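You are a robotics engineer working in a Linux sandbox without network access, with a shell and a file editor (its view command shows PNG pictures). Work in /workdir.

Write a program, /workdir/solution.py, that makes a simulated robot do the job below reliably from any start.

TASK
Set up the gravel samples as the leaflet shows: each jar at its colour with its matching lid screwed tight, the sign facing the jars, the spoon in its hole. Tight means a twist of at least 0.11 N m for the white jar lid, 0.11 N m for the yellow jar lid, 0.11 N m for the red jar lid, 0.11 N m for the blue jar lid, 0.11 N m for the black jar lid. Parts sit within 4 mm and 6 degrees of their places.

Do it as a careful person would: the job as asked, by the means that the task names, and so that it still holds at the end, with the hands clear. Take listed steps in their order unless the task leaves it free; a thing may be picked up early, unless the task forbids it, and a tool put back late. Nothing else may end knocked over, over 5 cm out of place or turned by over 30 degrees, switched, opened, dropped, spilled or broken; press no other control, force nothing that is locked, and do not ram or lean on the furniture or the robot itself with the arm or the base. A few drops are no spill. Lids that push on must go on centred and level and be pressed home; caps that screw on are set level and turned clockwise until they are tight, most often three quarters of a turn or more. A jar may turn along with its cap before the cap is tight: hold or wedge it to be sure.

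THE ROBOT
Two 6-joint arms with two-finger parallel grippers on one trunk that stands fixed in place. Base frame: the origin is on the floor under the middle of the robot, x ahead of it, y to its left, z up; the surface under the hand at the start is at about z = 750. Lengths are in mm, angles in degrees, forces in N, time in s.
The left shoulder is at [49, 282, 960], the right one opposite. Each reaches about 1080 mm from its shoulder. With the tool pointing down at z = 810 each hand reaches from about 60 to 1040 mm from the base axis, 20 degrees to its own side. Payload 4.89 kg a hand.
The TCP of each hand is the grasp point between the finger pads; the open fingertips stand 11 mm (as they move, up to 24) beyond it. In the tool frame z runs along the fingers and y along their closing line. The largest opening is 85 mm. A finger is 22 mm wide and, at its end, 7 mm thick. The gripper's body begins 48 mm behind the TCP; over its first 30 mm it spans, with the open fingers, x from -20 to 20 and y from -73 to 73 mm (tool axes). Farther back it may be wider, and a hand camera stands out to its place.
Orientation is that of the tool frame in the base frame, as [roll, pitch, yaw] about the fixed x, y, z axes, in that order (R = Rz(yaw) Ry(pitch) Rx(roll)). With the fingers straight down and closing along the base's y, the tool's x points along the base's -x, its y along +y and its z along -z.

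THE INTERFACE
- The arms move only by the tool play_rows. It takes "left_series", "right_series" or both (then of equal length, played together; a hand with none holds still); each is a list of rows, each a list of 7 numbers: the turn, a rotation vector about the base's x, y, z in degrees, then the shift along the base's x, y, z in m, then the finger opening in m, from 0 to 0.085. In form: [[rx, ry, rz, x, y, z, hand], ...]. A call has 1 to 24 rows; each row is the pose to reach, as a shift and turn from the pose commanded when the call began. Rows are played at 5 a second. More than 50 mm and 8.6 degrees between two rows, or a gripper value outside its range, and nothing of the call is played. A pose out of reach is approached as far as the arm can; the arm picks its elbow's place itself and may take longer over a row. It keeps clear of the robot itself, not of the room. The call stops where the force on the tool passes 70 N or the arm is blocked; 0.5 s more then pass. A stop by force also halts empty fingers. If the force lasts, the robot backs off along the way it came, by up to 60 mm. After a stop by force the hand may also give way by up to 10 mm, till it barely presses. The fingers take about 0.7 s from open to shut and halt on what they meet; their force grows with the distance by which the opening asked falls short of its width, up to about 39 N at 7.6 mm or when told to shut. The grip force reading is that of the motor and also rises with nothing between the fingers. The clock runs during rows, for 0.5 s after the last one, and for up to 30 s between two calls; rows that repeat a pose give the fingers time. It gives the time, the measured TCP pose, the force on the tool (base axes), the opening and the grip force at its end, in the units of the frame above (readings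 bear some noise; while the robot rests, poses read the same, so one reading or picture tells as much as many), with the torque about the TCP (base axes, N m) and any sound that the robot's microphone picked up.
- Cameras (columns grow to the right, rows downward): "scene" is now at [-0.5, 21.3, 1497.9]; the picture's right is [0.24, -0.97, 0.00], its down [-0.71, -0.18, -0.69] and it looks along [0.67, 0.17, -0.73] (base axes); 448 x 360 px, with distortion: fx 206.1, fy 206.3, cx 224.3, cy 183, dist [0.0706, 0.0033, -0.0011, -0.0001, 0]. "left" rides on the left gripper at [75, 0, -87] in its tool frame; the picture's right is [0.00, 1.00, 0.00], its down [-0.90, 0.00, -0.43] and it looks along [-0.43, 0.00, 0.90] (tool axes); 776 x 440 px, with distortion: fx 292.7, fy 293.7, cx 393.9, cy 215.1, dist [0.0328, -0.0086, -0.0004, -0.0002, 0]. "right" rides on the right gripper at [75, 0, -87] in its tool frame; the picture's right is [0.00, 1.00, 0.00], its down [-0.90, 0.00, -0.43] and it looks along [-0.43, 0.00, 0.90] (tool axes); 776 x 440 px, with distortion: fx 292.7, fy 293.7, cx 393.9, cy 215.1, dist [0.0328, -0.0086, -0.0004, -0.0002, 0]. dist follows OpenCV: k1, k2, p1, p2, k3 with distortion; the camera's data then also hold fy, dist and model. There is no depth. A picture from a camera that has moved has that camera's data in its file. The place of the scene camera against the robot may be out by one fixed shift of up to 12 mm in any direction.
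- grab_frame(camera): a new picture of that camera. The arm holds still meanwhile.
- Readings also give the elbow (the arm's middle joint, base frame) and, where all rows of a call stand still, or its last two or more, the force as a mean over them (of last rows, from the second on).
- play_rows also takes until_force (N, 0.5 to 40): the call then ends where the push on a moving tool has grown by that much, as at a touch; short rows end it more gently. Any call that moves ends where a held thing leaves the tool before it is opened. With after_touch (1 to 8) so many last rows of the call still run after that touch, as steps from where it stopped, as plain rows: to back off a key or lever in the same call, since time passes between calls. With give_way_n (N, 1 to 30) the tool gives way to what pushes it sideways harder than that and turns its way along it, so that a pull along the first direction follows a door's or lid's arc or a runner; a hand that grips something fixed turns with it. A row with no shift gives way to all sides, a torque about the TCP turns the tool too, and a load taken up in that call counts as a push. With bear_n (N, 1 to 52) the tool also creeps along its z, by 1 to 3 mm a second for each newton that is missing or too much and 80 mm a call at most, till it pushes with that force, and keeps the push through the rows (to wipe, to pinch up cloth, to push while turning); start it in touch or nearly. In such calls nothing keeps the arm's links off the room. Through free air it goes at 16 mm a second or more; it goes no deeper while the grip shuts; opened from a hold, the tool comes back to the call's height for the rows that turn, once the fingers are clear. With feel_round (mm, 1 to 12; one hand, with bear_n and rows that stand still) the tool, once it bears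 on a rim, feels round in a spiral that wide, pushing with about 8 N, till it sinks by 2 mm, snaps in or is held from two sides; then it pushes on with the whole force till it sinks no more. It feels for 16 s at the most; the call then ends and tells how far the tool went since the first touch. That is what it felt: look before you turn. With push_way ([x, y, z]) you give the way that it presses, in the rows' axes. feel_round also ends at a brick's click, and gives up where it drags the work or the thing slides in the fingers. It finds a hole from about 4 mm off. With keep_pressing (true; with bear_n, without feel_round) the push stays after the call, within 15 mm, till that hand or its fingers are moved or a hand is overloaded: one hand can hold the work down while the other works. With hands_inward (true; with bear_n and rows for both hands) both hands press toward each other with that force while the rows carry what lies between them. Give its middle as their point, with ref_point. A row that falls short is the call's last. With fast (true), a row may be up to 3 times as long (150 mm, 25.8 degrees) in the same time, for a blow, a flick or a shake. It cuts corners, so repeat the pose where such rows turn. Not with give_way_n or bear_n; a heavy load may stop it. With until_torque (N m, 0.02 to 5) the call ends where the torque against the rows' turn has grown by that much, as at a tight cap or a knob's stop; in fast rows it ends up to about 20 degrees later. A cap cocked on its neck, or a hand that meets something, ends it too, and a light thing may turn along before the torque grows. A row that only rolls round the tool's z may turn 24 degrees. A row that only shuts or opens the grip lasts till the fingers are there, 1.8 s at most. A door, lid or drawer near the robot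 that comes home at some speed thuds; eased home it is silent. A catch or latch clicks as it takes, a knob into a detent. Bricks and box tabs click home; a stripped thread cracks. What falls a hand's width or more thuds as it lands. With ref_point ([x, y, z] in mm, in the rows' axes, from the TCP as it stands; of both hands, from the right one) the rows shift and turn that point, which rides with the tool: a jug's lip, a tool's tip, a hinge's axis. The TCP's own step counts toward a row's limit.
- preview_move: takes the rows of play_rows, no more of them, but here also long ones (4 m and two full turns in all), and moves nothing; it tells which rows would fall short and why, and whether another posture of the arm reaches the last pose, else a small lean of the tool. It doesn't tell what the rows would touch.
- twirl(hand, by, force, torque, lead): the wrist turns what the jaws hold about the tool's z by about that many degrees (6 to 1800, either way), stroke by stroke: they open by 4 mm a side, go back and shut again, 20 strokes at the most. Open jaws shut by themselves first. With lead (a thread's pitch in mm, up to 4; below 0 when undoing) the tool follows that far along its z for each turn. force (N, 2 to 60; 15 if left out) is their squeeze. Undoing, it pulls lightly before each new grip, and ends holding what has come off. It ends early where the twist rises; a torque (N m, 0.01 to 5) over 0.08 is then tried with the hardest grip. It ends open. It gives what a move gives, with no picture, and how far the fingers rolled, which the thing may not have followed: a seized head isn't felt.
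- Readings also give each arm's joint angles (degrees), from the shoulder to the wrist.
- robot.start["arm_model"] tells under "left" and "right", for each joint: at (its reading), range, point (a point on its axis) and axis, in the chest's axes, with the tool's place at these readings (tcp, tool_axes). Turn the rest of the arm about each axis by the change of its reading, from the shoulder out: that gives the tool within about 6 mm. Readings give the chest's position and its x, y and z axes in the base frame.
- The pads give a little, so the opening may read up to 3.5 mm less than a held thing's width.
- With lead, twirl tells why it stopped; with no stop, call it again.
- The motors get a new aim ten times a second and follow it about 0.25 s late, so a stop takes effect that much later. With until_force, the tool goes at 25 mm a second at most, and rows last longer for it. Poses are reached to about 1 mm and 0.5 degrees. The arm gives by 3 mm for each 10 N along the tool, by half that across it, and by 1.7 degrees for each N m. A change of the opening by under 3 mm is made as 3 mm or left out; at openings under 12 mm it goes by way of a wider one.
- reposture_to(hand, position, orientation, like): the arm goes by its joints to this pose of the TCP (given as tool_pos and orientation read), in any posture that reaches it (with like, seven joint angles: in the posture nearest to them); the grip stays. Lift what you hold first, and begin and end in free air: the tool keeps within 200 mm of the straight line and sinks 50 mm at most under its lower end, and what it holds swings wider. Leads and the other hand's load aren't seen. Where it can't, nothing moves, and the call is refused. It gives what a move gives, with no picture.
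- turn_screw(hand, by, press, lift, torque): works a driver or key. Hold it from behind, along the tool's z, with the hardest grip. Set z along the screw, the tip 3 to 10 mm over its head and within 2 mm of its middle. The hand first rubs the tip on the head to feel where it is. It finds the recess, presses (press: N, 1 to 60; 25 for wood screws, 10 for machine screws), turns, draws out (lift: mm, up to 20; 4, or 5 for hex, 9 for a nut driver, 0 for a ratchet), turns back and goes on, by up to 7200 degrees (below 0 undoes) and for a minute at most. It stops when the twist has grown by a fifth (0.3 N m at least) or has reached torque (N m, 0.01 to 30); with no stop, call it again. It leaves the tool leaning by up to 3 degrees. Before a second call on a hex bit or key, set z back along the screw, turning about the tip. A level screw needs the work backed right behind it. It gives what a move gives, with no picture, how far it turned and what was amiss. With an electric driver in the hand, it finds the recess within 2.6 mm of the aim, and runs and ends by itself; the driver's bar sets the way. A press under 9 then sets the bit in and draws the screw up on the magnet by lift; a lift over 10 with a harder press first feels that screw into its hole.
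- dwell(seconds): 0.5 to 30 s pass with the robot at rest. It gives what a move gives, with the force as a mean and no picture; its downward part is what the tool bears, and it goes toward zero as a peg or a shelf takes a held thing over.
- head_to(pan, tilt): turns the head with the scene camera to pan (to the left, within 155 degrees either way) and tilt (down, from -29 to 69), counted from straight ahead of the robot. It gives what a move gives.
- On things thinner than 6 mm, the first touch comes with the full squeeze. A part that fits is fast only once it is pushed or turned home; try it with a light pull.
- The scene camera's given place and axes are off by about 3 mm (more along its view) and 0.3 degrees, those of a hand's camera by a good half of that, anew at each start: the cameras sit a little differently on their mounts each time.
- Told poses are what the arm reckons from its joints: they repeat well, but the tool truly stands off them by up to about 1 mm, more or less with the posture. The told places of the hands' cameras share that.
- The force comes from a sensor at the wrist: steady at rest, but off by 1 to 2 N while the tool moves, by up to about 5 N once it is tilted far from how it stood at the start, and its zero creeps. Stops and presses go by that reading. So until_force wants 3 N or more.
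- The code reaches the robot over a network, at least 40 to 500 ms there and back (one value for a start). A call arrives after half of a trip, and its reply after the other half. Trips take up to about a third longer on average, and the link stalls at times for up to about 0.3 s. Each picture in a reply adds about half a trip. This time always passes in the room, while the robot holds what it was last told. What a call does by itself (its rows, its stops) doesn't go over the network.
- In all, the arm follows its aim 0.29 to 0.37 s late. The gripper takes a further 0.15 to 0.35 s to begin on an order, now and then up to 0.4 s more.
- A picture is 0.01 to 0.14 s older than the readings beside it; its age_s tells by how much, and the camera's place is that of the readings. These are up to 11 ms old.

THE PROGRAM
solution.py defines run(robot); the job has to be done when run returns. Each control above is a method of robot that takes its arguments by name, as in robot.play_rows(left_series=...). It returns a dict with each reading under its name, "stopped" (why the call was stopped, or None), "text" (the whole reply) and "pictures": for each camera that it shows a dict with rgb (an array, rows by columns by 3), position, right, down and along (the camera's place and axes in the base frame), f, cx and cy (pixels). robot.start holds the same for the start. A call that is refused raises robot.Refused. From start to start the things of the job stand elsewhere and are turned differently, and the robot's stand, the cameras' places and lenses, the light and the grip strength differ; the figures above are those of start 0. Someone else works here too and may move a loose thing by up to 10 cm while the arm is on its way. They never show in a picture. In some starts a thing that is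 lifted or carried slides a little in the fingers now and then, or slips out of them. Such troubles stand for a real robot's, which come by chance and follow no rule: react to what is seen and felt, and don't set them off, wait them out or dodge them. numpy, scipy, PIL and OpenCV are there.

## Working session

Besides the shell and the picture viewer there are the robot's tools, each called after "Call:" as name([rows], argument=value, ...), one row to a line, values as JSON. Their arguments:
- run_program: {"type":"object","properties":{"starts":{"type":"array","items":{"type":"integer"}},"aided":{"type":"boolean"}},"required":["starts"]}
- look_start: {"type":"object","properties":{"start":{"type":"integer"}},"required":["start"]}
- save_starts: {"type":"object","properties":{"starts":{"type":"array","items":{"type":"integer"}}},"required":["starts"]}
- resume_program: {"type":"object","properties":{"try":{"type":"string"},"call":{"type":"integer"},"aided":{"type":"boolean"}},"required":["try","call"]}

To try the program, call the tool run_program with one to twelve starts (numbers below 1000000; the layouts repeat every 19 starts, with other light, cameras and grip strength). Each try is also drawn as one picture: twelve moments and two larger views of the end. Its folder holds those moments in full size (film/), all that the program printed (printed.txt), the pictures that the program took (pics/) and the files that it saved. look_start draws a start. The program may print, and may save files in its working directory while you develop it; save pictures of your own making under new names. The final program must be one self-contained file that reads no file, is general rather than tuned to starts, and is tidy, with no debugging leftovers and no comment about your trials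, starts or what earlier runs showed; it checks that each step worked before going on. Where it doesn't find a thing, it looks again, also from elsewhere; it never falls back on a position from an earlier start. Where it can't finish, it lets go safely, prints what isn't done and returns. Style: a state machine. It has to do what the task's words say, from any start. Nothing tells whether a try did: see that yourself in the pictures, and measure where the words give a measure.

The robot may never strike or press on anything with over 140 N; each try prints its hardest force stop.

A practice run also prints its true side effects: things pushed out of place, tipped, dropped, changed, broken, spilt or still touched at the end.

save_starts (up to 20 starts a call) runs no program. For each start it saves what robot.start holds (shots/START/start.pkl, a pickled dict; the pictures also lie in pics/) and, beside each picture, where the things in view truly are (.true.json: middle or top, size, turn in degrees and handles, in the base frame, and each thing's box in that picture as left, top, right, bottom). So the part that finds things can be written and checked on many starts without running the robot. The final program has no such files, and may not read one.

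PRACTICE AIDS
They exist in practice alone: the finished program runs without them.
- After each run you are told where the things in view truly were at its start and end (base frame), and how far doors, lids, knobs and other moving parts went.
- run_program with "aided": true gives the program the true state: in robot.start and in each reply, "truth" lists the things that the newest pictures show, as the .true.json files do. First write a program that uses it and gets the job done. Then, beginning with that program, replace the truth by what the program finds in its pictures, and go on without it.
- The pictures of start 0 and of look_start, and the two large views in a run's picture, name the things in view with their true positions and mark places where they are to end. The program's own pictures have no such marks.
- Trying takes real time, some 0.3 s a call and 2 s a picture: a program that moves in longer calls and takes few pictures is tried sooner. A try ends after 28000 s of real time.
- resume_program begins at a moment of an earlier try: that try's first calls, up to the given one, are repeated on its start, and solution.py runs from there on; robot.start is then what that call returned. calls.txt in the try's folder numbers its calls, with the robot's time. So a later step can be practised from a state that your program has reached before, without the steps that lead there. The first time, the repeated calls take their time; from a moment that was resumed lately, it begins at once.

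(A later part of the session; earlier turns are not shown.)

```bash
cd /workdir && cat dev/p7_job.py
```

```text
# ---------------------------------------------------------------- the job

CARRY_Z = WELL_Z + 88.0   # a foot at this height clears the jars and their lids
STAND_GRIP = np.array([0.0, -6.0, 3.0])  # from the middle of its top: a finger in two wells each
TIGHT_Z = WELL_Z + 59.5   # the foot of a lid that is screwed home
TIGHT_TORQUE = 0.18       # the 0.11 asked for, and a margin for the sensor
TIP_OPENING, TIP = 22.0, 23.5  # with this opening both fingertips, this far out, stand on a lid
LID_HEIGHT = 13.5
STROKE, LAST_STROKE = 255.0, 55.0
MOST_TRIES = 8
SPIRAL = [(0, 0), (1.2, 0), (-1.2, 0), (0, 1), (0, -1), (2.4, 0), (-2.4, 0),
          (1, 1.8), (-1, -1.8), (-1, 1.8), (1, -1.8)]


class Job:
    """The state machine. Each state does one step, checks it and gives the next state."""

    def __init__(self, robot):
        self.robot = robot
        self.hands = {side: Hand(robot, side) for side in ("left", "right")}
        self.hands["left"].other, self.hands["right"].other = self.hands["right"], self.hands["left"]
        self.jars = {colour: Jar(colour) for colour in reversed(COLOURS)}
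        self.sign = Sign("sign", SLOT)
        self.parts = [*self.jars.values(), *map(Lid, COLOURS), self.sign, Spoon("spoon", HOLE)]
        self.part = self.stand = self.table = None
        self.trays = {}
        self.tries = 0

    def run(self):
        state = self.survey
        while state:
            try:
                state = state()
            except (Trouble, self.robot.Refused) as trouble:
                print(f"{state.__name__} ({self.part.name if self.part else 'stand'}): {trouble}")
                state = None if state == self.finish else self.recover

    @property
    def hand(self):
        return self.hands[self.part.side]

    @property
    def watcher(self):
        return self.hand.other

    # ------------------------------------------------------------ states: the stand

    def survey(self):
        """Find the stand, the trays, the parts and the table's front edge."""
        for side, hand in self.hands.items():
            wide = self.scout(hand)
            tray, _ = find_tray(wide, self.stand[:2] + [0, 280 * hand.sign])
            near = hand.look_at(at(tray, TRAY_Z), 340, -25 * hand.sign * self.tries)
            self.trays[side], met = find_tray(near, tray[:2])
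            if met < 0.35:
                raise Trouble(f"no tray on the {side}")
            for part in self.loose(side):
                part.pose = self.find(part, [wide, near])
            if side == "left":
                hand.park()
        if self.table is None:
            between = np.mean(list(self.trays.values()), axis=0)
            table, met = find_table_edge(hand.look_at(at(between, TABLE_Z) - 70 * X, 400, 90), between)
            if met < 0.5:
                raise Trouble("the table's edge doesn't show")
            self.table = table
        hand.park()
        return self.arrange

    def arrange(self):
        """Bring the stand to where both hands can work on it, unless it is there."""
        goal = self.best_stand_frame()
        if self.stand_margin(self.stand[:2], self.stand[2]) > min(self.stand_margin(goal[:2], goal[2]) - 12, 10):
            return self.gauge
        self.count_try()
        hand, grasp = self.plan_stand_grip(goal)
        hand.travel(hand.within_reach(grasp.at_height(TRAVEL_Z + 20)), opening=80.0)
        before, self.stand = self.stand, self.find_stand(hand.look())
        if apart(before, self.stand) > 8 or abs(wrap(before[2] - self.stand[2])) > 3:
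            hand.park()
            return self.arrange
        grasp = stand_pose(self.stand) @ stand_pose(before).inverse() @ grasp
        hand.move(grasp.shifted(70 * UP), grasp.shifted(26 * UP))
        before, self.stand = self.stand, self.find_stand(hand.look())
        if apart(before, self.stand) > 4 or abs(wrap(before[2] - self.stand[2])) > 3:
            raise Trouble("it has moved")
        if not hand.move(grasp, step=4.0, until_force=5):
            raise Trouble("the fingers didn't go into the wells")
        if abs(hand.grip(45.0) - 56.0) > 4:
            raise Trouble("the fingers didn't get hold of it")
        way = self.plan_stand_way(hand, grasp, goal)
        hand.move(way[0], step=10.0)
        hand.move(*way[1:], step=20.0)
        hand.move(way[-1].shifted(-45 * UP), step=3.0, until_force=7)
        hand.unload()
        hand.grip(76.0)
        self.stand = goal
        self.stand = self.find_stand(hand.look_at(at(goal, STAND_Z), 300, heading(way[-1].axes)))
        hand.park()
        return self.arrange

    def gauge(self):
        """Learn how each camera sits on its hand, from looking at the stand from several sides."""
        for hand in self.hands.values():
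            views = [hand.look_at(at(self.stand, STAND_Z), 240, -hand.sign * yaw, lean)
                     for yaw, lean in ((-50, 0), (40, 0), (130, 0), (60, 22))]
            frames = np.array([self.find_stand(view) for view in views])
            if apart(frames, frames[-1]).max() > 15:
                self.stand = frames[-1]
                raise Trouble("it moved while the cameras were gauged")
            hand.mount, self.stand = calibrate(views, frames)
            hand.gain = hand.gain * np.mean([white_balance(v, self.stand) for v in views], axis=0)
            if min(fit([v], stand_shape, self.stand, [0.05] * 3, (2,))[1] for v in views) < 0.6:
                raise Trouble(f"the {hand.side} camera's views don't agree")
            hand.park()
        return self.choose

    # ------------------------------------------------------------ states: one part

    def choose(self):
        """Take up the next part in the leaflet's order."""
        self.part = next((part for part in self.parts if not part.done), None)
        if self.part is None:
            return self.inspect
        self.watch()
        return self.check if self.part.placed else self.locate

    def hunt(self):
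        """Look for the part afresh, from other sides each time."""
        self.count_try()
        hand, tray = self.hand, self.trays[self.part.side]
        swing = 25 * (self.part.tries % 3)
        views = [hand.look_at(at(tray, TRAY_Z), 360, -hand.sign * (yaw - swing), lean)
                 for yaw, lean in ((20, 15), (90, 0))]
        tray, met = find_tray(views[-1], tray[:2])
        if met > 0.35:
            self.trays[hand.side] = tray
        self.part.pose = None
        for part in self.loose(hand.side):
            part.pose = self.find(part, views) or part.pose
        return self.locate if self.part.pose else self.check

    def locate(self):
        """Measure the part from close by."""
        part, hand = self.part, self.hand
        if part.pose is None:
            return self.hunt
        if isinstance(part, Flat):
            views = [hand.look_at(part.pose @ (60 * UP), 215, heading(part.pose.axes) + yaw, 38)
                     for yaw in (75, 125)]
        else:
            hand.travel(self.plan_grip().shifted(part.approach * UP), opening=part.opening)
            views = [hand.look()]
        rough = self.spot(part, views, part.pose.point)
        if rough is None:
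            return self.hunt
        part.pose, met = part.refine(views, scatter(rough), part.standing_spread)
        return self.grasp if met > 0.45 else self.hunt

    def grasp(self):
        part, hand = self.part, self.hand
        grasp = self.plan_grip()
        above = grasp.shifted(part.approach * UP)
        if apart(above.point, hand.pose.point) > 20 or np.abs(above.axes - hand.pose.axes).max() > 0.1:
            hand.travel(above, opening=part.opening)
        else:
            hand.move(above)
        if not hand.move(grasp, step=5.0, until_force=5):
            raise Trouble("the fingers met something on the way down")
        nominal = grasp.inverse() @ Pose(part.pose.point, yawed(heading(grasp.axes) + 180))
        hand.settle(part.pose.point, nominal.point)
        if isinstance(part, Round):
            pose, met = part.refine([hand.look()], [part.pose], part.standing_spread)
            if met < 0.3 or apart(pose.point, part.pose.point) > 4:
                raise Trouble("it isn't between the fingers")
        if abs(hand.grip(part.squeeze) - part.width) > 2.4:
            raise Trouble(f"the fingers shut to {hand.read('grip_width')} mm")
        part.taken_at = hand.pose
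        part.in_hand = Pose((hand.pose.inverse() @ part.pose.point) * [1, 0, 1] + hand.bias * Y, nominal.axes)
        hand.move(hand.pose.shifted(25 * UP), step=9.0)
        return self.carry

    def carry(self):
        """Bring the held part over its place."""
        part, hand = self.part, self.hand
        goal = self.plan_put(part.in_hand).shifted((CARRY_Z - part.rest) * UP)
        hand.travel(goal, over=goal.point[2] + (50 if self.sign.placed else 25), step=30.0)
        return self.align

    def align(self):
        """See with both cameras where the stand is and how the part sits in the fingers."""
        part, hand = self.part, self.hand
        self.watch()
        self.check_hold()
        held = hand.pose @ part.in_hand
        own, other = hand.look(), self.watcher.look().without(hand.solids())
        seen = self.find_stand(other.without([held @ part.solid]))
        before, self.stand = self.stand, seen
        if apart(place(before, part.seat, 0), place(seen, part.seat, 0)) > 10:
            self.count_try()
            return self.carry
        bare = own.without([held @ part.solid, *self.solids(placed=True)])
        frame, met = fit([bare], stand_shape, seen, [2.0, 2.0, 0.1])
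        if met > 0.45:
            other.eye = other.eye + place(frame, part.seat, 0) - place(seen, part.seat, 0)
            self.stand = frame
        views = [self.screened(view, held.point) for view in (own, other)]
        pose, met = part.refine(views, [held], part.held_spread)
        if met < part.sure:
            slid, slid_met = part.refine(views, slips(hand.pose, part.in_hand), part.held_spread)
            if slid_met > met + 0.15:
                pose, met = slid, slid_met
        if met > 0.4:
            part.in_hand = hand.pose.inverse() @ pose
            hand.bias += 0.6 * (part.in_hand.point[1] - hand.bias)
        part.aim = place(self.stand, part.seat, part.rest)
        if isinstance(part, Lid):
            jar = self.jars[part.colour]
            pose, met = jar.refine([v.without([held @ part.solid]) for v in views],
                                   [self.seated(jar)], [0.7, 0.7, 0, 0, 0, 0])
            if met > 0.35 and apart(pose.point, part.aim) < 2.5:
                part.aim = at(pose.point, part.rest)
        return self.insert

    def insert(self):
        """Lower the part into its place, feeling round it where it meets the rim."""
        part, hand = self.part, self.hand
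        put = self.plan_put(part.in_hand)
        put = put.shifted(part.aim - put @ part.in_hand.point)
        foot, rise = part.in_hand.point, part.entry - part.rest
        if not hand.move(put.shifted((CARRY_Z - part.rest - 4) * UP), put.shifted((rise + 13) * UP),
                         step=5.0, until_force=5):
            raise Trouble("it met something above its place")
        for offset in SPIRAL[:part.probes + 2 * part.tries]:
            shift = yawed(self.stand[2]) @ at(offset, 0.0)
            hand.settle(part.aim + shift, foot)
            start = hand.pose
            hand.move(start.shifted(-(rise + 19) * UP), step=2.0, until_force=4)
            if isinstance(part, Jar) and not self.sunk():
                hand.feel_in()
            self.check_hold()
            if self.sunk():
                return self.release
            hand.nudge((start.point[2] - hand.pose.point[2] + GIVE * hand.read("force")[2]) * UP)
        raise Trouble("it doesn't go in")

    def release(self):
        part, hand = self.part, self.hand
        hand.unload()
        hand.grip(part.width + part.loosening)
        part.in_hand, part.placed = None, True
        if isinstance(part, Lid):
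            hand.rise(28)
            return self.screw
        if isinstance(part, Sign):
            # Tipping it both ways centres its foot in the slot, so that it can't lean far.
            touch = part.loosening / 2
            hand.move(*(hand.pose @ Pose(y * Y) for y in (touch + 3, -touch - 3, touch, 0)), step=3.0)
        hand.rise(80)
        return self.check

    def screw(self):
        """Turn the lid on under the fingertips, whose press keeps the jar from turning along."""
        part = self.part
        above = Pose(at(part.aim, part.rest + LID_HEIGHT + TIP + 9), tool(0))
        part.side = max((self.hand, self.watcher), key=lambda hand: min(hand.slack(above), 12)).side
        hand = self.hand
        above = Pose(above.point, tool(hand.bearing(above)[0] + (STROKE + LAST_STROKE) / 2))
        self.watch()
        hand.travel(above, over=CARRY_Z + 32, opening=TIP_OPENING)
        for press in (15, 30, 40, 40, 40):
            hand.settle(above.point)
            if hand.move(hand.pose.at_height(TIGHT_Z + LID_HEIGHT + TIP - 4), step=2.0, until_force=4):
                raise Trouble("it isn't on its jar")
            hand.twist(STROKE, 14, press, 0.75 * TIGHT_TORQUE)
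            if press > 15 and abs(hand.pose.point[2] - TIP - LID_HEIGHT - TIGHT_Z) < 3:
                part.tight = hand.twist(LAST_STROKE, 14, 48, TIGHT_TORQUE)
            hand.nudge((0.5 * max(hand.read("force")[2], 0.0) + 9) * UP)
            if part.tight:
                hand.rise(50)
                return self.check
            hand.move(above)
        raise Trouble("it doesn't get tight")

    def check(self):
        """See that the part sits in its place; where that is in doubt, with the other camera too."""
        part = self.part
        self.watch()
        view = self.watcher.look().without(self.hand.solids())
        self.stand, placed = self.find_stand(view), part.placed
        self.verify(part, [view])
        if not part.done:
            self.watcher.park()
            facing = self.stand[2] + 90 + 15 * (part.tries % 3 - 1)
            view = self.hand.look_at(self.seated(part) @ (50 * UP), 260, facing, 35)
            self.stand, part.placed = self.find_stand(view), placed
            self.verify(part, [view])
        if part.done:
            return self.choose
        if not part.placed:
            return self.hunt
        self.count_try()
        if isinstance(part, Lid):
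            part.aim = part.pose.point
            return self.screw
        part.placed = False
        return self.grasp

    # ------------------------------------------------------------ states: the end, and trouble

    def inspect(self):
        """Look over the whole stand once more."""
        hand = self.hands["right"]
        self.hands["left"].park()
        views = [hand.look_at(at(self.stand, STAND_Z + 45), 270, self.stand[2] + 90 + yaw, 38)
                 for yaw in (25, -15)]
        self.stand = self.find_stand(views[0])
        for part in self.parts:
            self.verify(part, views)
        if all(part.done for part in self.parts):
            return self.finish
        self.count_try()
        hand.park()
        return self.choose

    def recover(self):
        """Get clear, and go on from what the hand still holds."""
        owner = self.part or self
        owner.tries += 1
        if owner.tries > MOST_TRIES:
            return self.finish
        if self.part is None:
            for hand in self.hands.values():
                self.let_go(hand)
                hand.park()
            return self.inspect if any(part.placed for part in self.parts) else self.survey
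        self.watcher.park()
        if self.part.in_hand is not None and self.hand.laden:
            return self.carry
        self.part.in_hand = None
        self.let_go(self.hand)
        return self.check if self.part.placed else self.hunt

    def finish(self):
        left = [part.name for part in self.parts if not part.done]
        print("Not done: " + ", ".join(left) if left else "All parts are in place.")
        for hand in self.hands.values():
            self.let_go(hand)
            hand.park()

    # ------------------------------------------------------------ helpers: handling

    def count_try(self):
        owner = self.part or self
        owner.tries += 1
        if owner.tries > MOST_TRIES:
            raise Trouble("too many tries")

    def sunk(self):
        """Whether the held part's foot is well below the rim of its place."""
        part = self.part
        return part.entry - (self.hand.pose @ part.in_hand.point)[2] > min(0.55 * (part.entry - part.rest), 5)

    def check_hold(self):
        if not self.hand.laden:
            raise Trouble("it slipped out of the fingers")

    def let_go(self, hand):
        """Set down what the hand holds, open it a little and rise."""
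        if hand.laden:
            if self.part and self.part.in_hand:
                back = self.part.taken_at
                hand.travel(back.shifted(25 * UP), over=back.point[2] + 140, step=30.0)
                hand.move(back.shifted(-8 * UP), step=3.0, until_force=5)
                self.part.in_hand = None
            elif not self.part:
                hand.move(hand.pose.at_height(STAND_Z - 10), step=3.0, until_force=7)
            hand.unload()
            hand.grip(min(hand.read("grip_width") + 14, 85.0))
        hand.rise(max(TRAVEL_Z - hand.pose.point[2], 1.0))

    def watch(self):
        """Put the free hand where its camera has the part's place in view, out of the other's way."""
        part, hand, watcher = self.part, self.hand, self.watcher
        put = self.plan_put(part.in_hand or part.nominal_hold(0))
        poses = [put.shifted(rise * UP) for rise in (0, 50, 100)]
        if isinstance(part, Lid):
            poses += [Pose(put.point, tool(yaw)) for yaw in range(0, 360, 45)]
        if part.pose and not part.placed:
            poses += hand.between(poses[2], Pose(at(part.pose.point, TRAVEL_Z - 60), put.axes), 100.0)
        facing = np.clip(watcher.sign * (self.stand[2] + 90) - 12, -60, 0)
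        options = []
        for aside in (0, 12, 24, 36):
            for back in (0, 20, 40, 70):
                post = watcher.vantage(place(self.stand, part.seat, STAND_Z + 40), 365 + back,
                                       watcher.sign * (facing - aside), 40)
                options.append((min(hand.gap(poses, post), 20 + 10 * part.tries) - 0.3 * aside - 0.2 * back, post))
        post = max(options, key=lambda option: option[0])[1]
        if np.linalg.norm(post.point - watcher.pose.point) > 12:
            watcher.travel(post, opening=85.0)

    # ------------------------------------------------------------ helpers: seeing

    def loose(self, side):
        return [part for part in self.parts if part.side == side and not part.placed]

    def seated(self, part):
        z = TIGHT_Z if isinstance(part, Lid) else part.rest
        return Pose(place(self.stand, part.seat, z), yawed(self.stand[2]))

    def solids(self, placed):
        """The other parts' shapes: those on the stand, or those that aren't."""
        return [(self.seated(part) if placed else part.pose) @ part.solid for part in self.parts
                if part.placed == placed and (placed or part is not self.part and part.pose)]

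    def screened(self, view, point):
        """The view without the parts on the stand that are nearer to it than the point."""
        return view.without([solid for solid in self.solids(placed=True)
                             if apart(solid.mean(0), point) > 30 and np.ptp(solid, axis=0).max() < 110
                             and apart(solid.mean(0), view.eye) < apart(point, view.eye)])

    def scout(self, hand):
        """A wide view that shows the stand; the camera's colours are balanced on its wood."""
        for ahead, aside, yaw in ((500, 190, 0), (420, 260, -15), (560, 120, -30), (380, 100, 15)):
            point = hand.base + [ahead + 15 * self.tries, -hand.sign * aside, 0]
            hand.travel(Pose(at(point, TABLE_Z + 380), tool(hand.sign * yaw, 20)), opening=85.0)
            view = hand.look()
            frame, met = fit_stand(view, search_stand(view, [view.eye[0] + 340, 0], [400, 500]))
            if met > 0.6:
                gain = white_balance(view, frame)
                self.stand, hand.gain, view.rgb = frame, hand.gain * gain, view.rgb * np.float32(gain)
                return view
        raise Trouble("it is nowhere to be seen")

    def find_stand(self, view):
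        """The stand's frame in this view, even if it has been moved."""
        load = [stand_pose(self.stand).inverse() @ solid for solid in self.solids(placed=True)]

        def fitted(guess):
            return fit_stand(view.without([stand_pose(guess) @ solid for solid in load]), guess)

        frame, met = fitted(self.stand)
        if met < 0.6:
            frame, met = max((frame, met), fitted(search_stand(view, self.stand[:2], 300)),
                             key=lambda found: found[1])
        if met < 0.45:
            raise Trouble("the stand doesn't show")
        return frame

    def spot(self, part, views, near=None):
        """The rough pose of a standing part, close to a point or else anywhere about its tray."""
        tray = self.trays[part.side]
        area = grid(tray[:2], 250.0, 2.5) if near is None else grid(near[:2], 60.0, 2.0)
        score = cv2.blur(np.mean([part.search(view, area, tray[2]) for view in views], axis=0), (3, 3))
        if near is None:
            score -= 0.25 * (outside(tray, TRAY_HALF, area) > -15)
            score[(outside(self.stand, STAND_HALF, area) < 12) | (local(tray, area)[..., 1] > 135)] = 0
        else:
            score[apart(area, near) > 20] = 0
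        xy = area.reshape(-1, 2)[score.argmax()]
        if score.max() < 0.2:
            return None
        return Pose(at(xy, TRAY_Z if outside(tray, TRAY_HALF, xy) < 0 else TABLE_Z), yawed(tray[2]))

    def find(self, part, views):
        """Where the part stands, if anywhere about its tray; the last view is the nearest."""
        rough = self.spot(part, views)
        if rough is None:
            return None
        pose, met = part.refine(views[-1:], scatter(rough), part.standing_spread)
        return pose if met > 0.6 else rough

    def verify(self, part, views):
        """Note whether the views show the part at its place, and whether it is home there."""
        home = self.seated(part)
        views = [self.screened(view, home.point) for view in views]
        pose, met = part.refine(views, [home, home.shifted(5 * UP)], part.seated_spread)
        part.placed = met > 0.3 if part.placed else met > 0.55 and part.shows(views, pose) > 0.2
        part.pose = pose if part.placed else None
        loose = isinstance(part, Lid) and not part.tight
        part.done = part.placed and abs(pose.point[2] - home.point[2]) < 3 and not loose

    # ------------------------------------------------------------ helpers: planning

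    def obstacles(self):
        """Points on all that a hand has to miss."""
        rim = lattice(np.linspace(-1, 1, 15), [-1, 1], [0])[:, :2]
        rim = np.vstack([rim, rim[:, ::-1]])
        rims = [place(tray, TRAY_HALF * rim, RIM_Z) for tray in self.trays.values()]
        return np.vstack([*self.solids(True), *self.solids(False), *rims,
                          place(self.stand, STAND_HALF * rim, STAND_Z)])

    def plan_put(self, in_hand):
        """The tool's pose with the part in its place, the fingers clear of its neighbours."""
        part, hand = self.part, self.hand
        seat = place(self.stand, part.seat, part.rest)
        poses = [Pose(seat, yawed(self.stand[2] + yaw)) @ in_hand.inverse() for yaw in part.put_yaws]
        return max(poses, key=lambda pose: min(self.room(pose), 15, 165 - abs(hand.roll(pose))))

    def room(self, pose):
        """The arm's slack with the part carried above that pose."""
        return self.hand.slack(pose.at_height(CARRY_Z + self.part.grip_height))

    def plan_grip(self):
        """The most upright grip that reaches the part and its place and misses all else."""
        part, hand, points = self.part, self.hand, self.obstacles()
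        options = []
        for lean, along in part.holds:
            in_hand = part.nominal_hold(lean, along)
            later = self.room(self.plan_put(in_hand))
            for rank, yaw in enumerate(part.grip_yaws):
                pose = Pose(part.pose.point, yawed(heading(part.pose.axes) + yaw)) @ in_hand.inverse()
                gap = min(clearance(pose, part.opening, points), 12)
                margin = min(later, self.room(pose), 165 - abs(hand.roll(pose)), 4 * gap, 15)
                options.append((margin + 0.3 * gap - 0.1 * (lean + along) - 0.15 * rank, pose))
        return max(options, key=lambda option: option[0])[1]

    def stand_margin(self, xy, yaw):
        """The least margin of the stand at these places: to reach, edges and other things."""
        xy, axes = np.asarray(xy)[..., None, :], yawed(yaw)[:2, :2]
        wells, rim = xy + np.array(list(WELLS.values())) @ axes.T, xy + STAND_BORDER @ axes.T
        left, right = self.hands.values()

        def slack(hand, seats, kind, swing, lean):
            return hand.slack(Pose(at(seats, CARRY_Z + kind.grip_height), tool(yaw + swing, lean)))

        margins = [np.maximum(slack(right, wells, Lid, 0, 0), slack(left, wells, Lid, 0, 0)),
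                   slack(right, wells, Lid, 140, 20), slack(left, wells, Jar, 30, 24),
                   np.maximum(*(slack(right, xy + axes @ HOLE, Spoon, 180, lean) for lean in (0, 30))),
                   2 * local(self.table, rim)[..., 0] + 30]
        margins += [3 * outside(tray, TRAY_HALF, rim) - 9 for tray in self.trays.values()]
        margins += [3 * (apart(rim, part.pose.point) - 25) for part in self.parts if part.pose]
        if self.sign.pose:
            sign = np.array([*self.sign.pose.point[:2], heading(self.sign.pose.axes)])
            margins.append(outside(sign, [80, 0], wells) - 70)
        facing = 3 * (68 - abs(wrap(yaw + 90)))
        return np.minimum(np.min([m.min(-1) for m in margins], axis=0), facing)

    def best_stand_frame(self):
        area = grid(np.mean(list(self.trays.values()), axis=0)[:2], [150, 90], 3.0).reshape(-1, 2)
        options = []
        for yaw in range(-150, -29, 3):
            score = (np.minimum(self.stand_margin(area, yaw), 36) - 0.05 * apart(area, self.hands["right"].base)
                     - 0.4 * abs(yaw + 90))
            options.append((score.max(), np.array([*area[score.argmax()], yaw])))
        return max(options, key=lambda option: option[0])[1]

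    def plan_stand_grip(self, goal):
        point = stand_pose(self.stand) @ STAND_GRIP
        points = np.vstack(self.solids(False))
        options = []
        for hand in self.hands.values():
            for yaw in (self.stand[2] - 90, self.stand[2] + 90):
                for lean in (0, 4, 8, 12, 16):
                    pose = Pose(point, tool(yaw, lean))
                    end = stand_pose(goal) @ stand_pose(self.stand).inverse() @ pose
                    margin = min(hand.slack(pose.shifted(70 * UP)), hand.slack(end), 20,
                                 2 * clearance(pose, 80, points), *(4 * (172 - abs(hand.roll(p))) for p in (pose, end)))
                    options.append((margin - 0.3 * lean - 0.005 * abs(hand.roll(end) - hand.roll(pose)), hand, pose))
        return max(options, key=lambda option: option[0])[1:]

    def plan_stand_way(self, hand, grasp, goal):
        """Tool poses that lift the stand, turn it where there is room and bring it over its goal."""
        in_hand = grasp.inverse() @ stand_pose(self.stand)
        start, end = (pose.shifted(30 * UP) for pose in (grasp, stand_pose(goal) @ in_hand.inverse()))
        tall = np.vstack([solid for solid in self.solids(False) if solid[:, 2].max() > STAND_Z])
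        options = []
        for xy in grid(goal[:2] + [25, 0], [25, 75], 25.0).reshape(-1, 2):
            way = [start, *(Pose(at(xy, start.point[2]), p.axes) for p in (start, end)), end]
            poses = [p @ in_hand for a, b in zip(way, way[1:]) for p in hand.between(a, b, 20)]
            gaps = [outside(np.array([*p.point[:2], heading(p.axes)]), STAND_HALF, tall).min() for p in poses]
            cost = np.sum(np.minimum(np.subtract(gaps, 25), 0) ** 2)
            options.append((cost + apart(xy, start.point) + 1.1 * apart(xy, end.point), way))
        return min(options, key=lambda option: option[0])[1]


def run(robot):
    Job(robot).run()
```

```bash
cd /workdir && cat dev/p1_core.py dev/p6_hand.py
```

```text
"""Set up the gravel sample stand: jars, lids, sign and spoon, in the leaflet's order.

Lengths are in mm, angles in degrees, forces in N and torques in N m, all in the base frame.
"""
import copy

import cv2
import numpy as np
from scipy.optimize import least_squares
from scipy.spatial.distance import cdist
from scipy.spatial.transform import Rotation

COLOURS = ("white", "yellow", "red", "blue", "black")
TABLE_Z = 750.0
TRAY_HALF, TRAY_Z, RIM_Z = 110.0, TABLE_Z + 4.0, TABLE_Z + 12.0

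# The stand's x runs from the white well to the black one, its y from the marks to the slot.
STAND_HALF = np.array([125.0, 44.0])
STAND_Z, WELL_Z = TABLE_Z + 28.0, TABLE_Z + 8.0
WELLS = {colour: np.array([48.0 * (i - 2), -6.0]) for i, colour in enumerate(COLOURS)}
WELL_R = 20.0
MARK_Y, MARK_HALF = -36.0, np.array([17.0, 6.0])
SLOT, SLOT_HALF = np.array([0.0, 32.0]), np.array([81.5, 2.3])
HOLE, HOLE_R = np.array([108.0, 32.0]), 6.75

TRAVEL_Z = TABLE_Z + 168.0  # an empty hand clears the sign from this height on
GIVE = 0.33  # mm that the arm gives along the tool for each newton

X, Y, UP = np.eye(3)
CAMERA = np.array([75.0, 0.0, -87.0])
SQUARE = np.array([[-1, -1], [1, -1], [1, 1], [-1, 1]])


# ---------------------------------------------------------------- geometry

def turn(vector):
    return Rotation.from_rotvec(vector, degrees=True).as_matrix()


def yawed(angle):
    return turn([0.0, 0.0, angle])


def wrap(angle):
    return (angle + 180.0) % 360.0 - 180.0


def unit(v):
    return v / np.maximum(np.linalg.norm(v, axis=-1, keepdims=True), 1e-9)


def at(xy, z):
    """Points with the x and y of xy, at height z."""
    xy = np.asarray(xy, float)
    return np.stack(np.broadcast_arrays(xy[..., 0], xy[..., 1], z), -1)


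def apart(a, b):
    """Level distance between points."""
    return np.linalg.norm(np.asarray(a)[..., :2] - np.asarray(b)[..., :2], axis=-1)


def place(frame, xy, z):
    """Base points of what lies at xy in a level frame (x, y, yaw)."""
    return at(np.asarray(xy)[..., :2] @ yawed(frame[2])[:2, :2].T + frame[:2], z)


def local(frame, points):
    return (np.asarray(points)[..., :2] - frame[:2]) @ yawed(frame[2])[:2, :2]


def outside(frame, half, points):
    """Level distance of points from a rectangle; negative within it."""
    d = np.abs(local(frame, points)) - half
    return np.linalg.norm(np.maximum(d, 0), axis=-1) + np.minimum(d.max(-1), 0)


def grid(centre, half, step):
    half = np.broadcast_to(half, 2)
    axes = [c + np.arange(-h, h + step / 2, step) for c, h in zip(centre, half)]
    return np.stack(np.meshgrid(*axes, indexing="ij"), -1)


def tool(yaw, lean=0.0):
    """Fingers down with the camera looking along yaw, then leant that way about the closing line."""
    return yawed(yaw) @ turn([0.0, -lean, 0.0]) @ np.diag([-1.0, 1.0, -1.0])


def heading(axes):
    """The yaw of a tool or of a part, told by its y."""
    return np.degrees(np.arctan2(-axes[0, 1], axes[1, 1]))


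def rotvec(axes):
    return Rotation.from_matrix(axes).as_rotvec(degrees=True)


def tilt(axes):
    return np.degrees(np.arccos(np.clip(axes[2, 2], -1, 1)))


def lattice(xs, ys, zs):
    return np.stack(np.meshgrid(xs, ys, zs), -1).reshape(-1, 3).astype(float)


def rings(radius, heights, count=12):
    angles = np.linspace(0, 2 * np.pi, count, endpoint=False)
    return np.vstack([at(radius * np.column_stack([np.cos(angles), np.sin(angles)]), z)
                      for z in heights])


class Pose:
    """A place and three axes; a @ b is the pose or the points b, given in a, in a's parent."""

    def __init__(self, point, axes=np.eye(3)):
        self.point, self.axes = np.array(point, float), np.array(axes, float)

    def __matmul__(self, other):
        if isinstance(other, Pose):
            return Pose(self @ other.point, self.axes @ other.axes)
        return np.asarray(other) @ self.axes.T + self.point

    def inverse(self):
        return Pose(-self.point @ self.axes, self.axes.T)

    def shifted(self, by):
        return Pose(self.point + by, self.axes)

    def at_height(self, z):
        return Pose(at(self.point, z), self.axes)


def gripper_boxes(opening):
    """The hand as boxes in the tool frame: pads, links, knuckles, and last the body and camera."""
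    y = opening / 2
    tip = np.sqrt(57.0 ** 2 - (y - 5.0) ** 2) - 32.3  # the fingers swing on 57 mm links
    finger = np.array([[[-11, 11], [y, y + 12], [tip - 38, tip]],
                       [[-16, 16], [y, y + 29], [-45, tip - 37]]])
    knuckle = 58 + 0.36 * y
    return np.vstack([finger, np.sort(finger * [[1], [-1], [1]]),
                      [[[-21, 21], [-knuckle, knuckle], [-83, -45]],
                       [[-50, 95], [-40, 40], [-240, -83]]]])


def clearance(pose, opening, points):
    """How far the hand in that pose stays from the points."""
    boxes = gripper_boxes(opening)
    p = (pose.inverse() @ points)[:, None]
    d = np.maximum(boxes[..., 0] - p, p - boxes[..., 1])
    return np.min(np.linalg.norm(np.maximum(d, 0), axis=-1) + np.minimum(d.max(-1), 0), initial=99)


# ---------------------------------------------------------------- the hands

GIRTHS = np.tile([100, 100, 85, 65, 60, 60, 40], 10)  # the room that a skeleton's points need


class Trouble(Exception):
    """A step didn't work out."""


class Hand:
    """One arm with its gripper and camera."""

    def __init__(self, robot, side):
        self.robot, self.side, self.reply = robot, side, robot.start
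        self.sign = 1.0 if side == "left" else -1.0
        self.opening = min(self.read("grip_width"), 85.0)
        self.mount, self.gain = np.zeros(6), np.ones(3)
        self.bias = 0.0  # how far along y its camera sees the middle between the fingers
        self.other = None
        model = robot.start["arm_model"][side]
        chest = Pose(robot.start["chest position"], np.transpose(robot.start["chest axes"]))
        joints, across = np.array(model["point"]), np.array(model["axis"][1])
        along = np.array(model["tool_axes"][2])
        self.base = chest @ joints[0]
        self.length = (model["tcp"] - joints[5]) @ along
        wrist = model["tcp"] - self.length * along
        self.offset = (wrist - joints[0]) @ across
        links = np.diff([*joints[[1, 3, 4]], wrist], axis=0)
        self.upper, self.fore, self.wrist = np.linalg.norm(np.cross(links, across), axis=1)

    def read(self, name):
        return self.reply[f"{self.side}_{name}"]

    @property
    def laden(self):
        return self.read("grip_width") > self.opening + 1.4

    @property
    def pose(self):
        axes = Rotation.from_euler("xyz", self.read("orientation"), degrees=True).as_matrix()
        return Pose(self.read("tool_pos"), axes)

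    def bearing(self, pose):
        """The way that the arm points when the tool has that pose, and the wrist from the base."""
        wrist = pose.point - self.length * pose.axes[:, 2] - self.base
        aside = np.arcsin(np.clip(self.offset / apart(wrist, [0, 0]), -1, 1))
        return np.degrees(np.arctan2(wrist[..., 1], wrist[..., 0]) - aside), wrist

    def stretch(self, pose):
        """How far out and up from the base the forearm ends when the tool has that pose."""
        angle, wrist = self.bearing(pose)
        c, s, z = np.cos(np.radians(angle)), np.sin(np.radians(angle)), pose.axes[:, 2]
        lean = np.arctan2(z[0] * c + z[1] * s, -z[2])
        return (wrist[..., 0] * c + wrist[..., 1] * s - self.wrist * np.cos(lean),
                wrist[..., 2] - self.wrist * np.sin(lean))

    def slack(self, pose):
        """How much farther the arm could stretch in that pose."""
        return self.upper + self.fore - np.hypot(*self.stretch(pose))

    def skeleton(self, pose):
        """Points along the arm, from the shoulder to the camera, when the tool has that pose."""
        (angle, wrist), (out, up) = self.bearing(pose), self.stretch(pose)
        reach = np.hypot(out, up)
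        bend = np.clip((self.upper ** 2 + reach ** 2 - self.fore ** 2) / (2 * self.upper * reach), -1, 1)
        elbow = turn(-np.degrees(np.arctan2(up, out) + np.arccos(bend)) * Y) @ X * self.upper
        end, aside = np.array([out, 0.0, up]), self.offset * Y
        joints = np.array([aside, elbow + aside, elbow, end, end + aside]) @ yawed(angle).T + self.base
        joints = np.vstack([joints, wrist + self.base, pose.point, pose @ CAMERA])
        return np.linspace(joints[:-1], joints[1:], 10).reshape(-1, 3)

    def gap(self, poses, other_pose):
        """The least spare room between this arm in any of the poses and the other arm."""
        other = self.other.skeleton(other_pose)
        return min((cdist(self.skeleton(p), other) - GIRTHS - GIRTHS[:, None]).min() for p in poses)

    def roll(self, pose):
        """The last joint's angle in that pose."""
        return wrap(heading(pose.axes) - self.bearing(pose)[0])

    def within_reach(self, pose, slack=10):
        while self.slack(pose) < slack and apart(pose.point, self.base) > 500:
            pose = pose.shifted(3.0 * unit(at(self.base - pose.point, 0.0)))
        return pose

    def play(self, rows, strict=True, **options):
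        """Play rows of turn, shift and opening. Tells whether they ran to their end."""
        series = [[float(v) for v in (*spin, *np.divide(shift, 1000), opening / 1000)]
                  for spin, shift, opening in rows]
        self.reply = self.robot.play_rows(**{f"{self.side}_series": series}, **options)
        self.opening = rows[-1][2]
        if self.reply["stopped"] and strict and not options:
            raise Trouble(f"the {self.side} hand was stopped: {self.reply['stopped']}")
        return not self.reply["stopped"]

    def between(self, a, b, step):
        """Poses from a to b that keep the last joint within its range."""
        swing = self.bearing(b)[0] + self.roll(b) - self.bearing(a)[0] - self.roll(a)
        lean = rotvec(yawed(-swing) @ b.axes @ a.axes.T)
        count = max(np.linalg.norm(b.point - a.point) / step, np.linalg.norm(lean + swing * UP) / 8)
        return [Pose(a.point + f * (b.point - a.point), yawed(f * swing) @ turn(f * lean) @ a.axes)
                for f in np.linspace(0, 1, int(count) + 2)[1:]]

    def move(self, *goals, opening=None, step=45.0, **options):
        """Go through the goals. With until_force, tells whether the way was free."""
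        opening = self.opening if opening is None else opening
        path = [self.pose]
        for goal in goals:
            path += self.between(path[-1], goal, step) + ([] if options else [goal])
        for first in range(0, len(path) - 1, 22):
            start = path[first]
            rows = [(rotvec(p.axes @ start.axes.T), p.point - start.point, opening)
                    for p in path[first + 1:first + 23]]
            if not self.play(rows, **options):
                return False
        miss = self.pose.inverse() @ path[-1]
        if np.linalg.norm(miss.point) > 6 or np.linalg.norm(rotvec(miss.axes)) > 3:
            raise Trouble(f"the {self.side} hand falls short of its aim")
        return True

    def way_to(self, goal, over=TRAVEL_Z):
        """Up, across and down to the goal."""
        low = [pose for pose in (self.pose, goal) if pose.point[2] < over - 3]
        return [*(self.within_reach(pose.at_height(over), 2) for pose in low), goal]

    def travel(self, goal, over=TRAVEL_Z, **options):
        """Go to the goal; an idle other hand makes way first."""
        if self.gap(self.between(self.pose, goal, 60.0), self.other.pose) < 5 and not self.other.laden:
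            self.other.park()
        self.move(*self.way_to(goal, over), **options)

    def rise(self, by):
        """Straight up, and nearer to the robot where the arm can't reach that high."""
        self.move(*(self.within_reach(self.pose.shifted(part * by * UP), 2) for part in (0.5, 1)), step=20.0)

    def nudge(self, shift):
        self.play([(np.zeros(3), shift, self.opening)] * 2, strict=False)

    def settle(self, aim, tip=(0.0, 0.0, 0.0)):
        """Bring a point of the tool frame level over the aim, by what the joints read."""
        for _ in range(3):
            error = at(aim - self.pose @ tip, 0.0)
            if np.linalg.norm(error) > 0.5:
                self.nudge(0.8 * error)

    def grip(self, opening):
        """Drive the fingers to an opening. Gives the width at which they come to rest."""
        self.play([(np.zeros(3), np.zeros(3), opening)] * 3)
        return self.read("grip_width")

    def feel_in(self):
        """Feel round on a rim till the held part sinks in."""
        self.play([(np.zeros(3), np.zeros(3), self.opening)] * 3, bear_n=8, feel_round=4)

    def twist(self, angle, count, press, torque):
        """Turn clockwise in count rows while pressing down. Tells whether that torque was met."""
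        angles = [0.0, 0.0, *np.linspace(0, angle, count + 1)]
        self.play([(-a * UP, np.zeros(3), self.opening) for a in angles], bear_n=press, until_torque=torque)
        return "torque" in (self.reply["stopped"] or "")

    def unload(self, keep=0.0):
        """Rise till the hand presses down with no more than keep."""
        press = self.read("force")[2] - keep
        if press > 2:
            self.nudge(GIVE * min(press, 70.0) * UP)

    def solids(self):
        boxes = gripper_boxes(np.clip(self.read("grip_width"), 0, 85)) + [-1, 1]
        return [self.pose @ lattice(*box) for box in boxes]

    def look(self):
        picture = self.robot.grab_frame(camera=self.side)["pictures"][self.side]
        return View(picture, self.mount, self.gain).without(self.solids()[:-1])

    def vantage(self, point, distance, yaw, lean):
        """A pose from which the camera has the point at that distance, well clear of the fingers."""
        axes = tool(yaw, lean)
        pose = Pose(point - distance * tool(yaw, lean + 15)[:, 2] - axes @ CAMERA, axes)
        return self.within_reach(pose.at_height(max(pose.point[2], TRAVEL_Z)))

    def look_at(self, point, distance, yaw, lean=0.0):
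        self.travel(self.vantage(point, distance, yaw, lean), opening=85.0)
        return self.look()

    def park(self):
        self.move(*self.way_to(Pose(at(self.base + 480 * X, TRAVEL_Z + 85), tool(0))), opening=85.0)
```

```bash
cd /workdir && cat dev/p5_parts.py dev/p2_view.py
```

```text
# ---------------------------------------------------------------- the parts

class Part:
    """A thing that goes onto the stand. Its frame lies in its foot, with z up and its face to -y."""

    colour = None
    side = "right"    # the hand that fetches it
    rest = WELL_Z     # the height of its foot once it is put in
    entry = STAND_Z   # the height at which its foot meets the rim of its place
    probes = 5        # at how many spots to feel for its place before looking again

    def __init__(self, name, seat):
        self.name, self.seat = name, seat
        self.pose = None     # where it was last seen
        self.in_hand = None  # its pose in the tool frame, while it is held
        self.taken_at = None  # the tool's pose when it was gripped
        self.aim = None      # where its foot is to go
        self.placed = self.tight = self.done = False
        self.tries = 0

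    def nominal_hold(self, lean, along=0.0):
        """Its pose in the frame of a tool that grips it with that lean, that far off its middle."""
        return Pose([along, 0.0, self.grip_height], tool(180, lean)).inverse()

    def refine(self, views, guesses, spread):
        """The pose that fits the views best, from guesses that may be off by spread in own axes."""
        fits = []
        for guess in guesses:
            def shape(q, eye):
                pose = guess @ Pose(q[:3], turn(q[3:]))
                return posed(pose, self.outline(pose.inverse() @ eye))

            q, met = fit(views, shape, np.zeros(6), np.maximum(spread, 0.005))
            pose = guess @ Pose(q[:3], turn(q[3:]))
            fits.append((pose, met * self.trust(views, pose)))
            if fits[-1][1] > self.sure:
                break
        return max(fits, key=lambda found: found[1])

    def shows(self, views, pose):
        """The share of its coloured patch that has the right tint, were it in that pose."""
        patch = pose @ upright(self.inner)
        right, seen = np.sum([[tinted(view, patch, self.tint), view.sees(patch)] for view in views], axis=(0, 2))
        return right / max(seen, 1)

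    def trust(self, views, pose):
        """How far edges that fit this pose can be taken for the part's own."""
        return 1.0


class Round(Part):
    """A jar or a lid."""

    sure = 0.8
    loosening = 13.0
    standing_spread = (4, 4, 0, 0, 0, 0)
    held_spread = (2, 1, 5, 0, 0.15, 0)
    seated_spread = (0.3, 0.3, 4, 0, 0, 0)

    def __init__(self, colour):
        super().__init__(f"{colour} {type(self).__name__.lower()}", WELLS[colour])
        self.colour = self.tint = colour

    def search(self, view, area, yaw):
        return search_spot(view, self.tint, np.add(self.tinted_span, TRAY_Z), self.tinted_radius, area)

    def trust(self, views, pose):
        """A jar's band and a lid's top are plain, where gravel is full of edges."""
        found = [find_edges(view, posed(pose, self.plain(pose.inverse() @ view.eye)), 1) for view in views]
        rough, seen = np.sum([[weight.sum(), seen.sum()] for _, _, weight, seen in found], axis=0)
        return min(1.2 * (1 - rough / max(seen, 1)), 1.0)


class Jar(Round):
    side = "left"
    solid = rings(19.0, [0.0, 35.0, 70.0])
    tinted_span, tinted_radius = (3.0, 56.0), 17.0
    inner = [(x, z) for x in (-8, 0, 8) for z in (25, 35, 45, 55)]
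    grip_height, opening, squeeze, width = 59.0, 62.0, 25.0, 37.6
    approach, probes = 45.0, 1
    holds = [(lean, 0) for lean in range(0, 31, 6)]
    grip_yaws = (180, 200, 160, 220, 240, 260, 280, 300, 320, 340, 0, 20)
    put_yaws = (180, 195, 165, 210, 150)

    def outline(self, eye):
        return np.vstack(drum(eye, 19.2, 37.3, 50.3))  # its coloured band

    def plain(self, eye):
        return drum(eye, 19.2, 43.0, 44.6)[0]


class Lid(Round):
    solid = rings(20.5, [0.0, 13.5])
    tinted_span, tinted_radius = (0.0, 13.5), 20.5
    inner = [(x, 13.5) for x in (-12, -6, 0, 6, 12)]
    grip_height, opening, squeeze, width = 24.5, 58.0, 30.0, 40.6
    approach = 35.0
    holds = [(lean, 0) for lean in range(0, 26, 5)]
    grip_yaws = (300, 320, 280, 340, 260, 0, 240, 20, 220, 40, 200)
    put_yaws = (40, 20, 0, -20, -40)
    rest, entry = WELL_Z + 65.5, WELL_Z + 70.0

    def outline(self, eye):
        away = -unit(at(eye, 0.0))
        far = arc(13.25 * UP, away, np.cross(UP, away), 20.35, np.linspace(-95, 95, 17))
        return np.vstack([far, *drum(eye, 20.5, 0.7, 13.25)])

    def plain(self, eye):
        return np.vstack([arc(13.5 * UP, X, Y, radius, np.arange(0, 360, 30)) for radius in (5.0, 10.0)])


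def upright(xz, y=0.0):
    """Points of the plane at y, from their x and z."""
    return at(xz, y)[..., [0, 2, 1]]


def oval(centre, half_x, half_z, angles, shows):
    return arc(np.asarray(centre), half_x * X, half_z * UP, 1.0, np.asarray(angles), shows)


class Flat(Part):
    """The sign or the spoon: it stands in a holder and has a face."""

    sure = 0.65
    loosening = 9.0
    standing_spread = (4, 4, 0, 3, 0.5, 3)
    held_spread = (3, 0.5, 5, 0.5, 3, 0.3)
    seated_spread = (1, 0.3, 4, 3, 1, 0.3)
    approach = 48.0
    grip_yaws = put_yaws = (0,)

    def search(self, view, area, yaw):
        inner, outer = (upright(points) @ yawed(yaw).T for points in (self.inner, self.outer))
        return search_figure(view, self.tint, inner, outer, at(area, TRAY_Z))


class Sign(Flat):
    solid = lattice(np.linspace(-80, 80, 11), [-1.5, 1.5], [0.0, 60.0, 90.0, 125.0])
    grip_height, opening, squeeze, width = 114.0, 32.0, 0.0, 2.8
    holds = [(0, 0), (10, 0), (20, 0), (30, 0), (30, 20), (35, 40), (40, 60)]
    tint = "fish"
    inner = [(-28, 59), (-20, 56), (-10, 54), (-10, 62), (-10, 69), (-4, 74), (0, 56), (6, 62),
             (18, 62), (25, 69), (25, 54)]
    outer = [(-37, 62), (-26, 74), (-26, 49), (-10, 45), (10, 53), (10, 70), (32, 62), (-10, 82)]

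    def outline(self, eye):
        face = eye[1] < -0.25 * np.linalg.norm(eye)
        rim = upright([(-80, 0), (80, 0), (80, 125), (-80, 125)], -1.5)
        tail = upright([(9.5, 61.5), (31.25, 76.5), (24, 61.5), (31.25, 46.5)], -1.5)
        parts = [oval((-10.5, -1.5, 61.5), 21.25, 11.0, np.r_[30, 45, 105:340:15], face)]
        for i in range(4):
            parts += [edge(rim[i - 1], rim[i], 12, face), edge(tail[i - 1], tail[i], 5, face)[1:-1]]
        for y in (-1.5, 1.5):  # seen edge-on, its near end shows as a strip
            parts.append(edge(*upright([(80, 0), (80, 125)], y), 12, abs(eye[1]) < 8 and eye[0] > 80))
        return np.vstack(parts)


class Spoon(Flat):
    solid = np.vstack([rings(6.0, [0.0, 40.0], 6), lattice([-13.5, 13.5], [-4.5, 4.5], [75.0, 103.0])])
    grip_height, opening, squeeze, width = 97.0, 36.0, 0.0, 8.8
    holds = [(lean, 0) for lean in range(0, 41, 10)]
    tint = "spoon"
    inner = [(x, z) for x in (-3, 3) for z in (25, 40, 55)] + [(x, z) for x in (-8, 0, 8) for z in (80, 92)]
    outer = [(x, z) for x in (-11, 11) for z in (25, 40, 55)] + [(-19, 86), (19, 86), (0, 110)]

    def outline(self, eye):
        face = abs(eye[1]) > 0.5 * np.linalg.norm(eye - 86 * UP)
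        return np.vstack([drum(eye, 6.0, 8.0, 54.0)[1], self.end(eye),
                          oval((0.0, -3.0, 85.7), 13.5, 17.3, np.arange(-50, 231, 14), face)])

    def end(self, eye):
        """The end of its handle, which only shows while it is held."""
        near = unit(at(eye, 0.0))
        return arc(0.5 * UP, near, np.cross(UP, near), 5.85, np.arange(-45, 46, 15), self.in_hand is not None)

    def trust(self, views, pose):
        """The flanks fit at any height, so the end has to be met too."""
        ends = [posed(pose, self.end(pose.inverse() @ view.eye)) for view in views]
        met, seen = np.sum([matches(view, end) for view, end in zip(views, ends)], axis=0)
        return min(0.4 + met / seen, 1.0) if seen else 1.0


def scatter(pose):
    """Guesses round a rough pose."""
    shifts = sorted(at(grid([0, 0], 12.0, 4.0), 0.0).reshape(-1, 3), key=np.linalg.norm)
    return [pose.shifted(shift) for shift in shifts[:37]]


def slips(tool_pose, in_hand):
    """Guesses for a part that has slid or swung between the fingers."""
    ways = [(0, drop, 0) for drop in range(-16, 37, 4)] + [(4, 2, 0), (-4, 2, 0)]
    ways += [(0, drop, side * swing) for drop in (2, 10, 18) for swing in (4, 8, 13) for side in (-1, 1)]
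    return [(tool_pose @ Pose([x, 0, 0], turn(swing * Y)) @ in_hand).shifted(-drop * UP)
            for x, drop, swing in sorted(ways, key=lambda way: np.abs(way) @ [2, 1, 6])]

# ---------------------------------------------------------------- pictures

class View:
    """A hand camera's picture, with its mount error and colour cast taken out."""

    def __init__(self, picture, mount, gain):
        self.picture = picture
        self.told = np.array([picture["right"], picture["down"], picture["along"]], float).T
        self.remount(mount)
        rgb = np.asarray(picture["rgb"], np.float32)
        self.rgb = cv2.GaussianBlur(rgb, (0, 0), 0.7) * np.float32(gain)
        self.clear = np.pad(np.ones(np.subtract(rgb.shape[:2], 6), np.float32), 3)

    def remount(self, mount):
        self.eye = np.asarray(self.picture["position"]) + self.told @ mount[:3]
        self.axes = self.told @ turn(mount[3:])
        self.slop = 1.0 if mount.any() else 2.5  # pixels by which an edge may miss

    def project(self, points):
        p = self.picture
        points = (points - self.eye) @ self.axes
        depth = np.maximum(points[..., 2], 1.0)
        x, y = points[..., 0] / depth, points[..., 1] / depth
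        k1, k2, p1, p2, k3 = p.get("dist", np.zeros(5))
        r2 = np.minimum(x * x + y * y, 3.0)
        k = 1 + r2 * (k1 + r2 * (k2 + r2 * k3)) + np.clip(2 * (p1 * y + p2 * x), -0.1, 0.1)
        return np.stack([p["f"] * (x * k + p2 * r2) + p["cx"],
                         p.get("fy", p["f"]) * (y * k + p1 * r2) + p["cy"]], -1)

    def without(self, solids):
        """The same view, blind where it shows these convex solids."""
        view = copy.copy(self)
        view.clear = self.clear.copy()
        for points in solids:
            if ((points - self.eye) @ self.axes[:, 2]).min() > 5:
                cv2.fillConvexPoly(view.clear, cv2.convexHull(np.int32(self.project(points) + 0.5)), 0)
        return view

    def sees(self, points):
        ahead = (points - self.eye) @ self.axes[:, 2] > 5
        return ahead & (pick(self.clear, self.project(points)) > 0.99)

    def colours(self, points):
        return pick(self.rgb, self.project(points))


def pick(image, pixels):
    """Interpolated values of an image at pixel places of any shape."""
    count, width = pixels.size // 2, 512
    rows = np.zeros((count // width + 1, width, 2), np.float32)
    rows.reshape(-1, 2)[:count] = np.clip(pixels.reshape(-1, 2), -9, 9999)
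    values = cv2.remap(image, rows, None, cv2.INTER_LINEAR)
    return values.reshape(-1, *image.shape[2:])[:count].reshape(pixels.shape[:-1] + image.shape[2:])


# An outline is an array of rows: a point, the edge's direction there, and whether it shows.

def edge(a, b, count, shows=True):
    points = np.linspace(a, b, 2 * count + 1)[1::2]
    return np.column_stack([points, np.tile(unit(b - a), (count, 1)), np.full(count, shows)])


def arc(centre, u, v, radius, angles, shows=True):
    c, s = np.cos(np.radians(angles))[:, None], np.sin(np.radians(angles))[:, None]
    return np.column_stack([centre + radius * (c * u + s * v), c * v - s * u,
                            np.broadcast_to(shows, len(angles))])


def drum(eye, radius, low, high):
    """The near arcs and the two flanks of a cylinder about z, between two heights."""
    u = unit(at(eye, 0.0))
    v = np.array([-u[1], u[0], 0.0])
    graze = np.arccos(radius / max(np.hypot(*eye[:2]), 1.01 * radius))
    angles = np.degrees(graze) * np.linspace(-0.9, 0.9, 13)
    arcs = [arc(z * UP, u, v, radius, angles, graze > 0.7) for z in (low, high)]
    sides = [radius * (np.cos(graze) * u + side * np.sin(graze) * v) for side in (-1, 1)]
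    flanks = [edge(at(s, low), at(s, high), int((high - low) / 3), graze > 0.7) for s in sides]
    return np.vstack(arcs), np.vstack(flanks)


def posed(pose, outline):
    return np.column_stack([pose @ outline[:, :3], outline[:, 3:6] @ pose.axes.T, outline[:, 6]])


def find_edges(view, outline, reach):
    """The strongest edge within reach pixels of each point: its pixel, normal and weight."""
    pixels = view.project(outline[:, :3])
    along = unit(view.project(outline[:, :3] + 0.5 * outline[:, 3:6]) - pixels)
    normal = along[:, ::-1] * [1, -1]
    steps = np.arange(-reach - 1.5, reach + 1.6, 0.5)
    line = pixels[:, None] + steps[:, None] * normal[:, None]
    profile = sum(pick(view.rgb, line + k * along[:, None]) for k in (-1.5, 0, 1.5)) / 3
    slope = np.linalg.norm(profile[:, 4:] - profile[:, :-4], axis=-1)
    steps, rows = steps[2:-2], np.arange(len(pixels))
    best = (slope * np.exp(-0.4 * (steps / reach) ** 2))[:, 1:-1].argmax(1) + 1
    best = np.clip(best + slope[rows[:, None], best[:, None] + [-1, 0, 1]].argmax(1) - 1,
                   1, len(steps) - 2)
    a, b, c = (slope[rows, best + k] for k in (-1, 0, 1))
    offset = steps[best] + np.clip(0.25 * (c - a) / np.maximum(2 * b - a - c, 1e-6), -0.5, 0.5)
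    seen = (outline[:, 6] > 0) & (pick(view.clear, line).min(1) > 0.99)
    weight = seen * (b >= np.maximum(a, c)) * np.clip((b - 2.0) / 10.0, 0, 1)
    return pixels + offset[:, None] * normal, normal, weight, seen


def misfit(view, outline, edges):
    pixels, normal, weight, _ = edges
    return ((view.project(outline[:, :3]) - pixels) * normal).sum(1) * weight


def soften(error, scale=0.6):
    """Pixel errors as residuals in which strays count for little."""
    return np.sign(error) * np.sqrt(np.log1p((error / scale) ** 2))


def matches(view, outline):
    """How many points of the outline lie on an edge, and how many are in sight."""
    edges = _, _, weight, seen = find_edges(view, outline, 3)
    return np.sum((np.abs(misfit(view, outline, edges)) < view.slop * weight) & (weight > 0.1)), seen.sum()


def fit(views, shape, guess, spread, reaches=(5, 3, 2)):
    """Fit shape(q, eye) to the views' edges. Gives q and the share of its outline that is met."""
    guess = q = np.array(guess, float)
    for reach in reaches:
        found = [find_edges(view, shape(q, view.eye), reach) for view in views]

        def residuals(q):
            errors = [soften(misfit(v, shape(q, v.eye), e)) for v, e in zip(views, found)]
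            return np.concatenate(errors + [(q - guess) / spread])

        q = least_squares(residuals, q, x_scale=spread, max_nfev=12).x
    met, seen = np.sum([matches(view, shape(q, view.eye)) for view in views], axis=0)
    return q, met / max(seen, 20)
```

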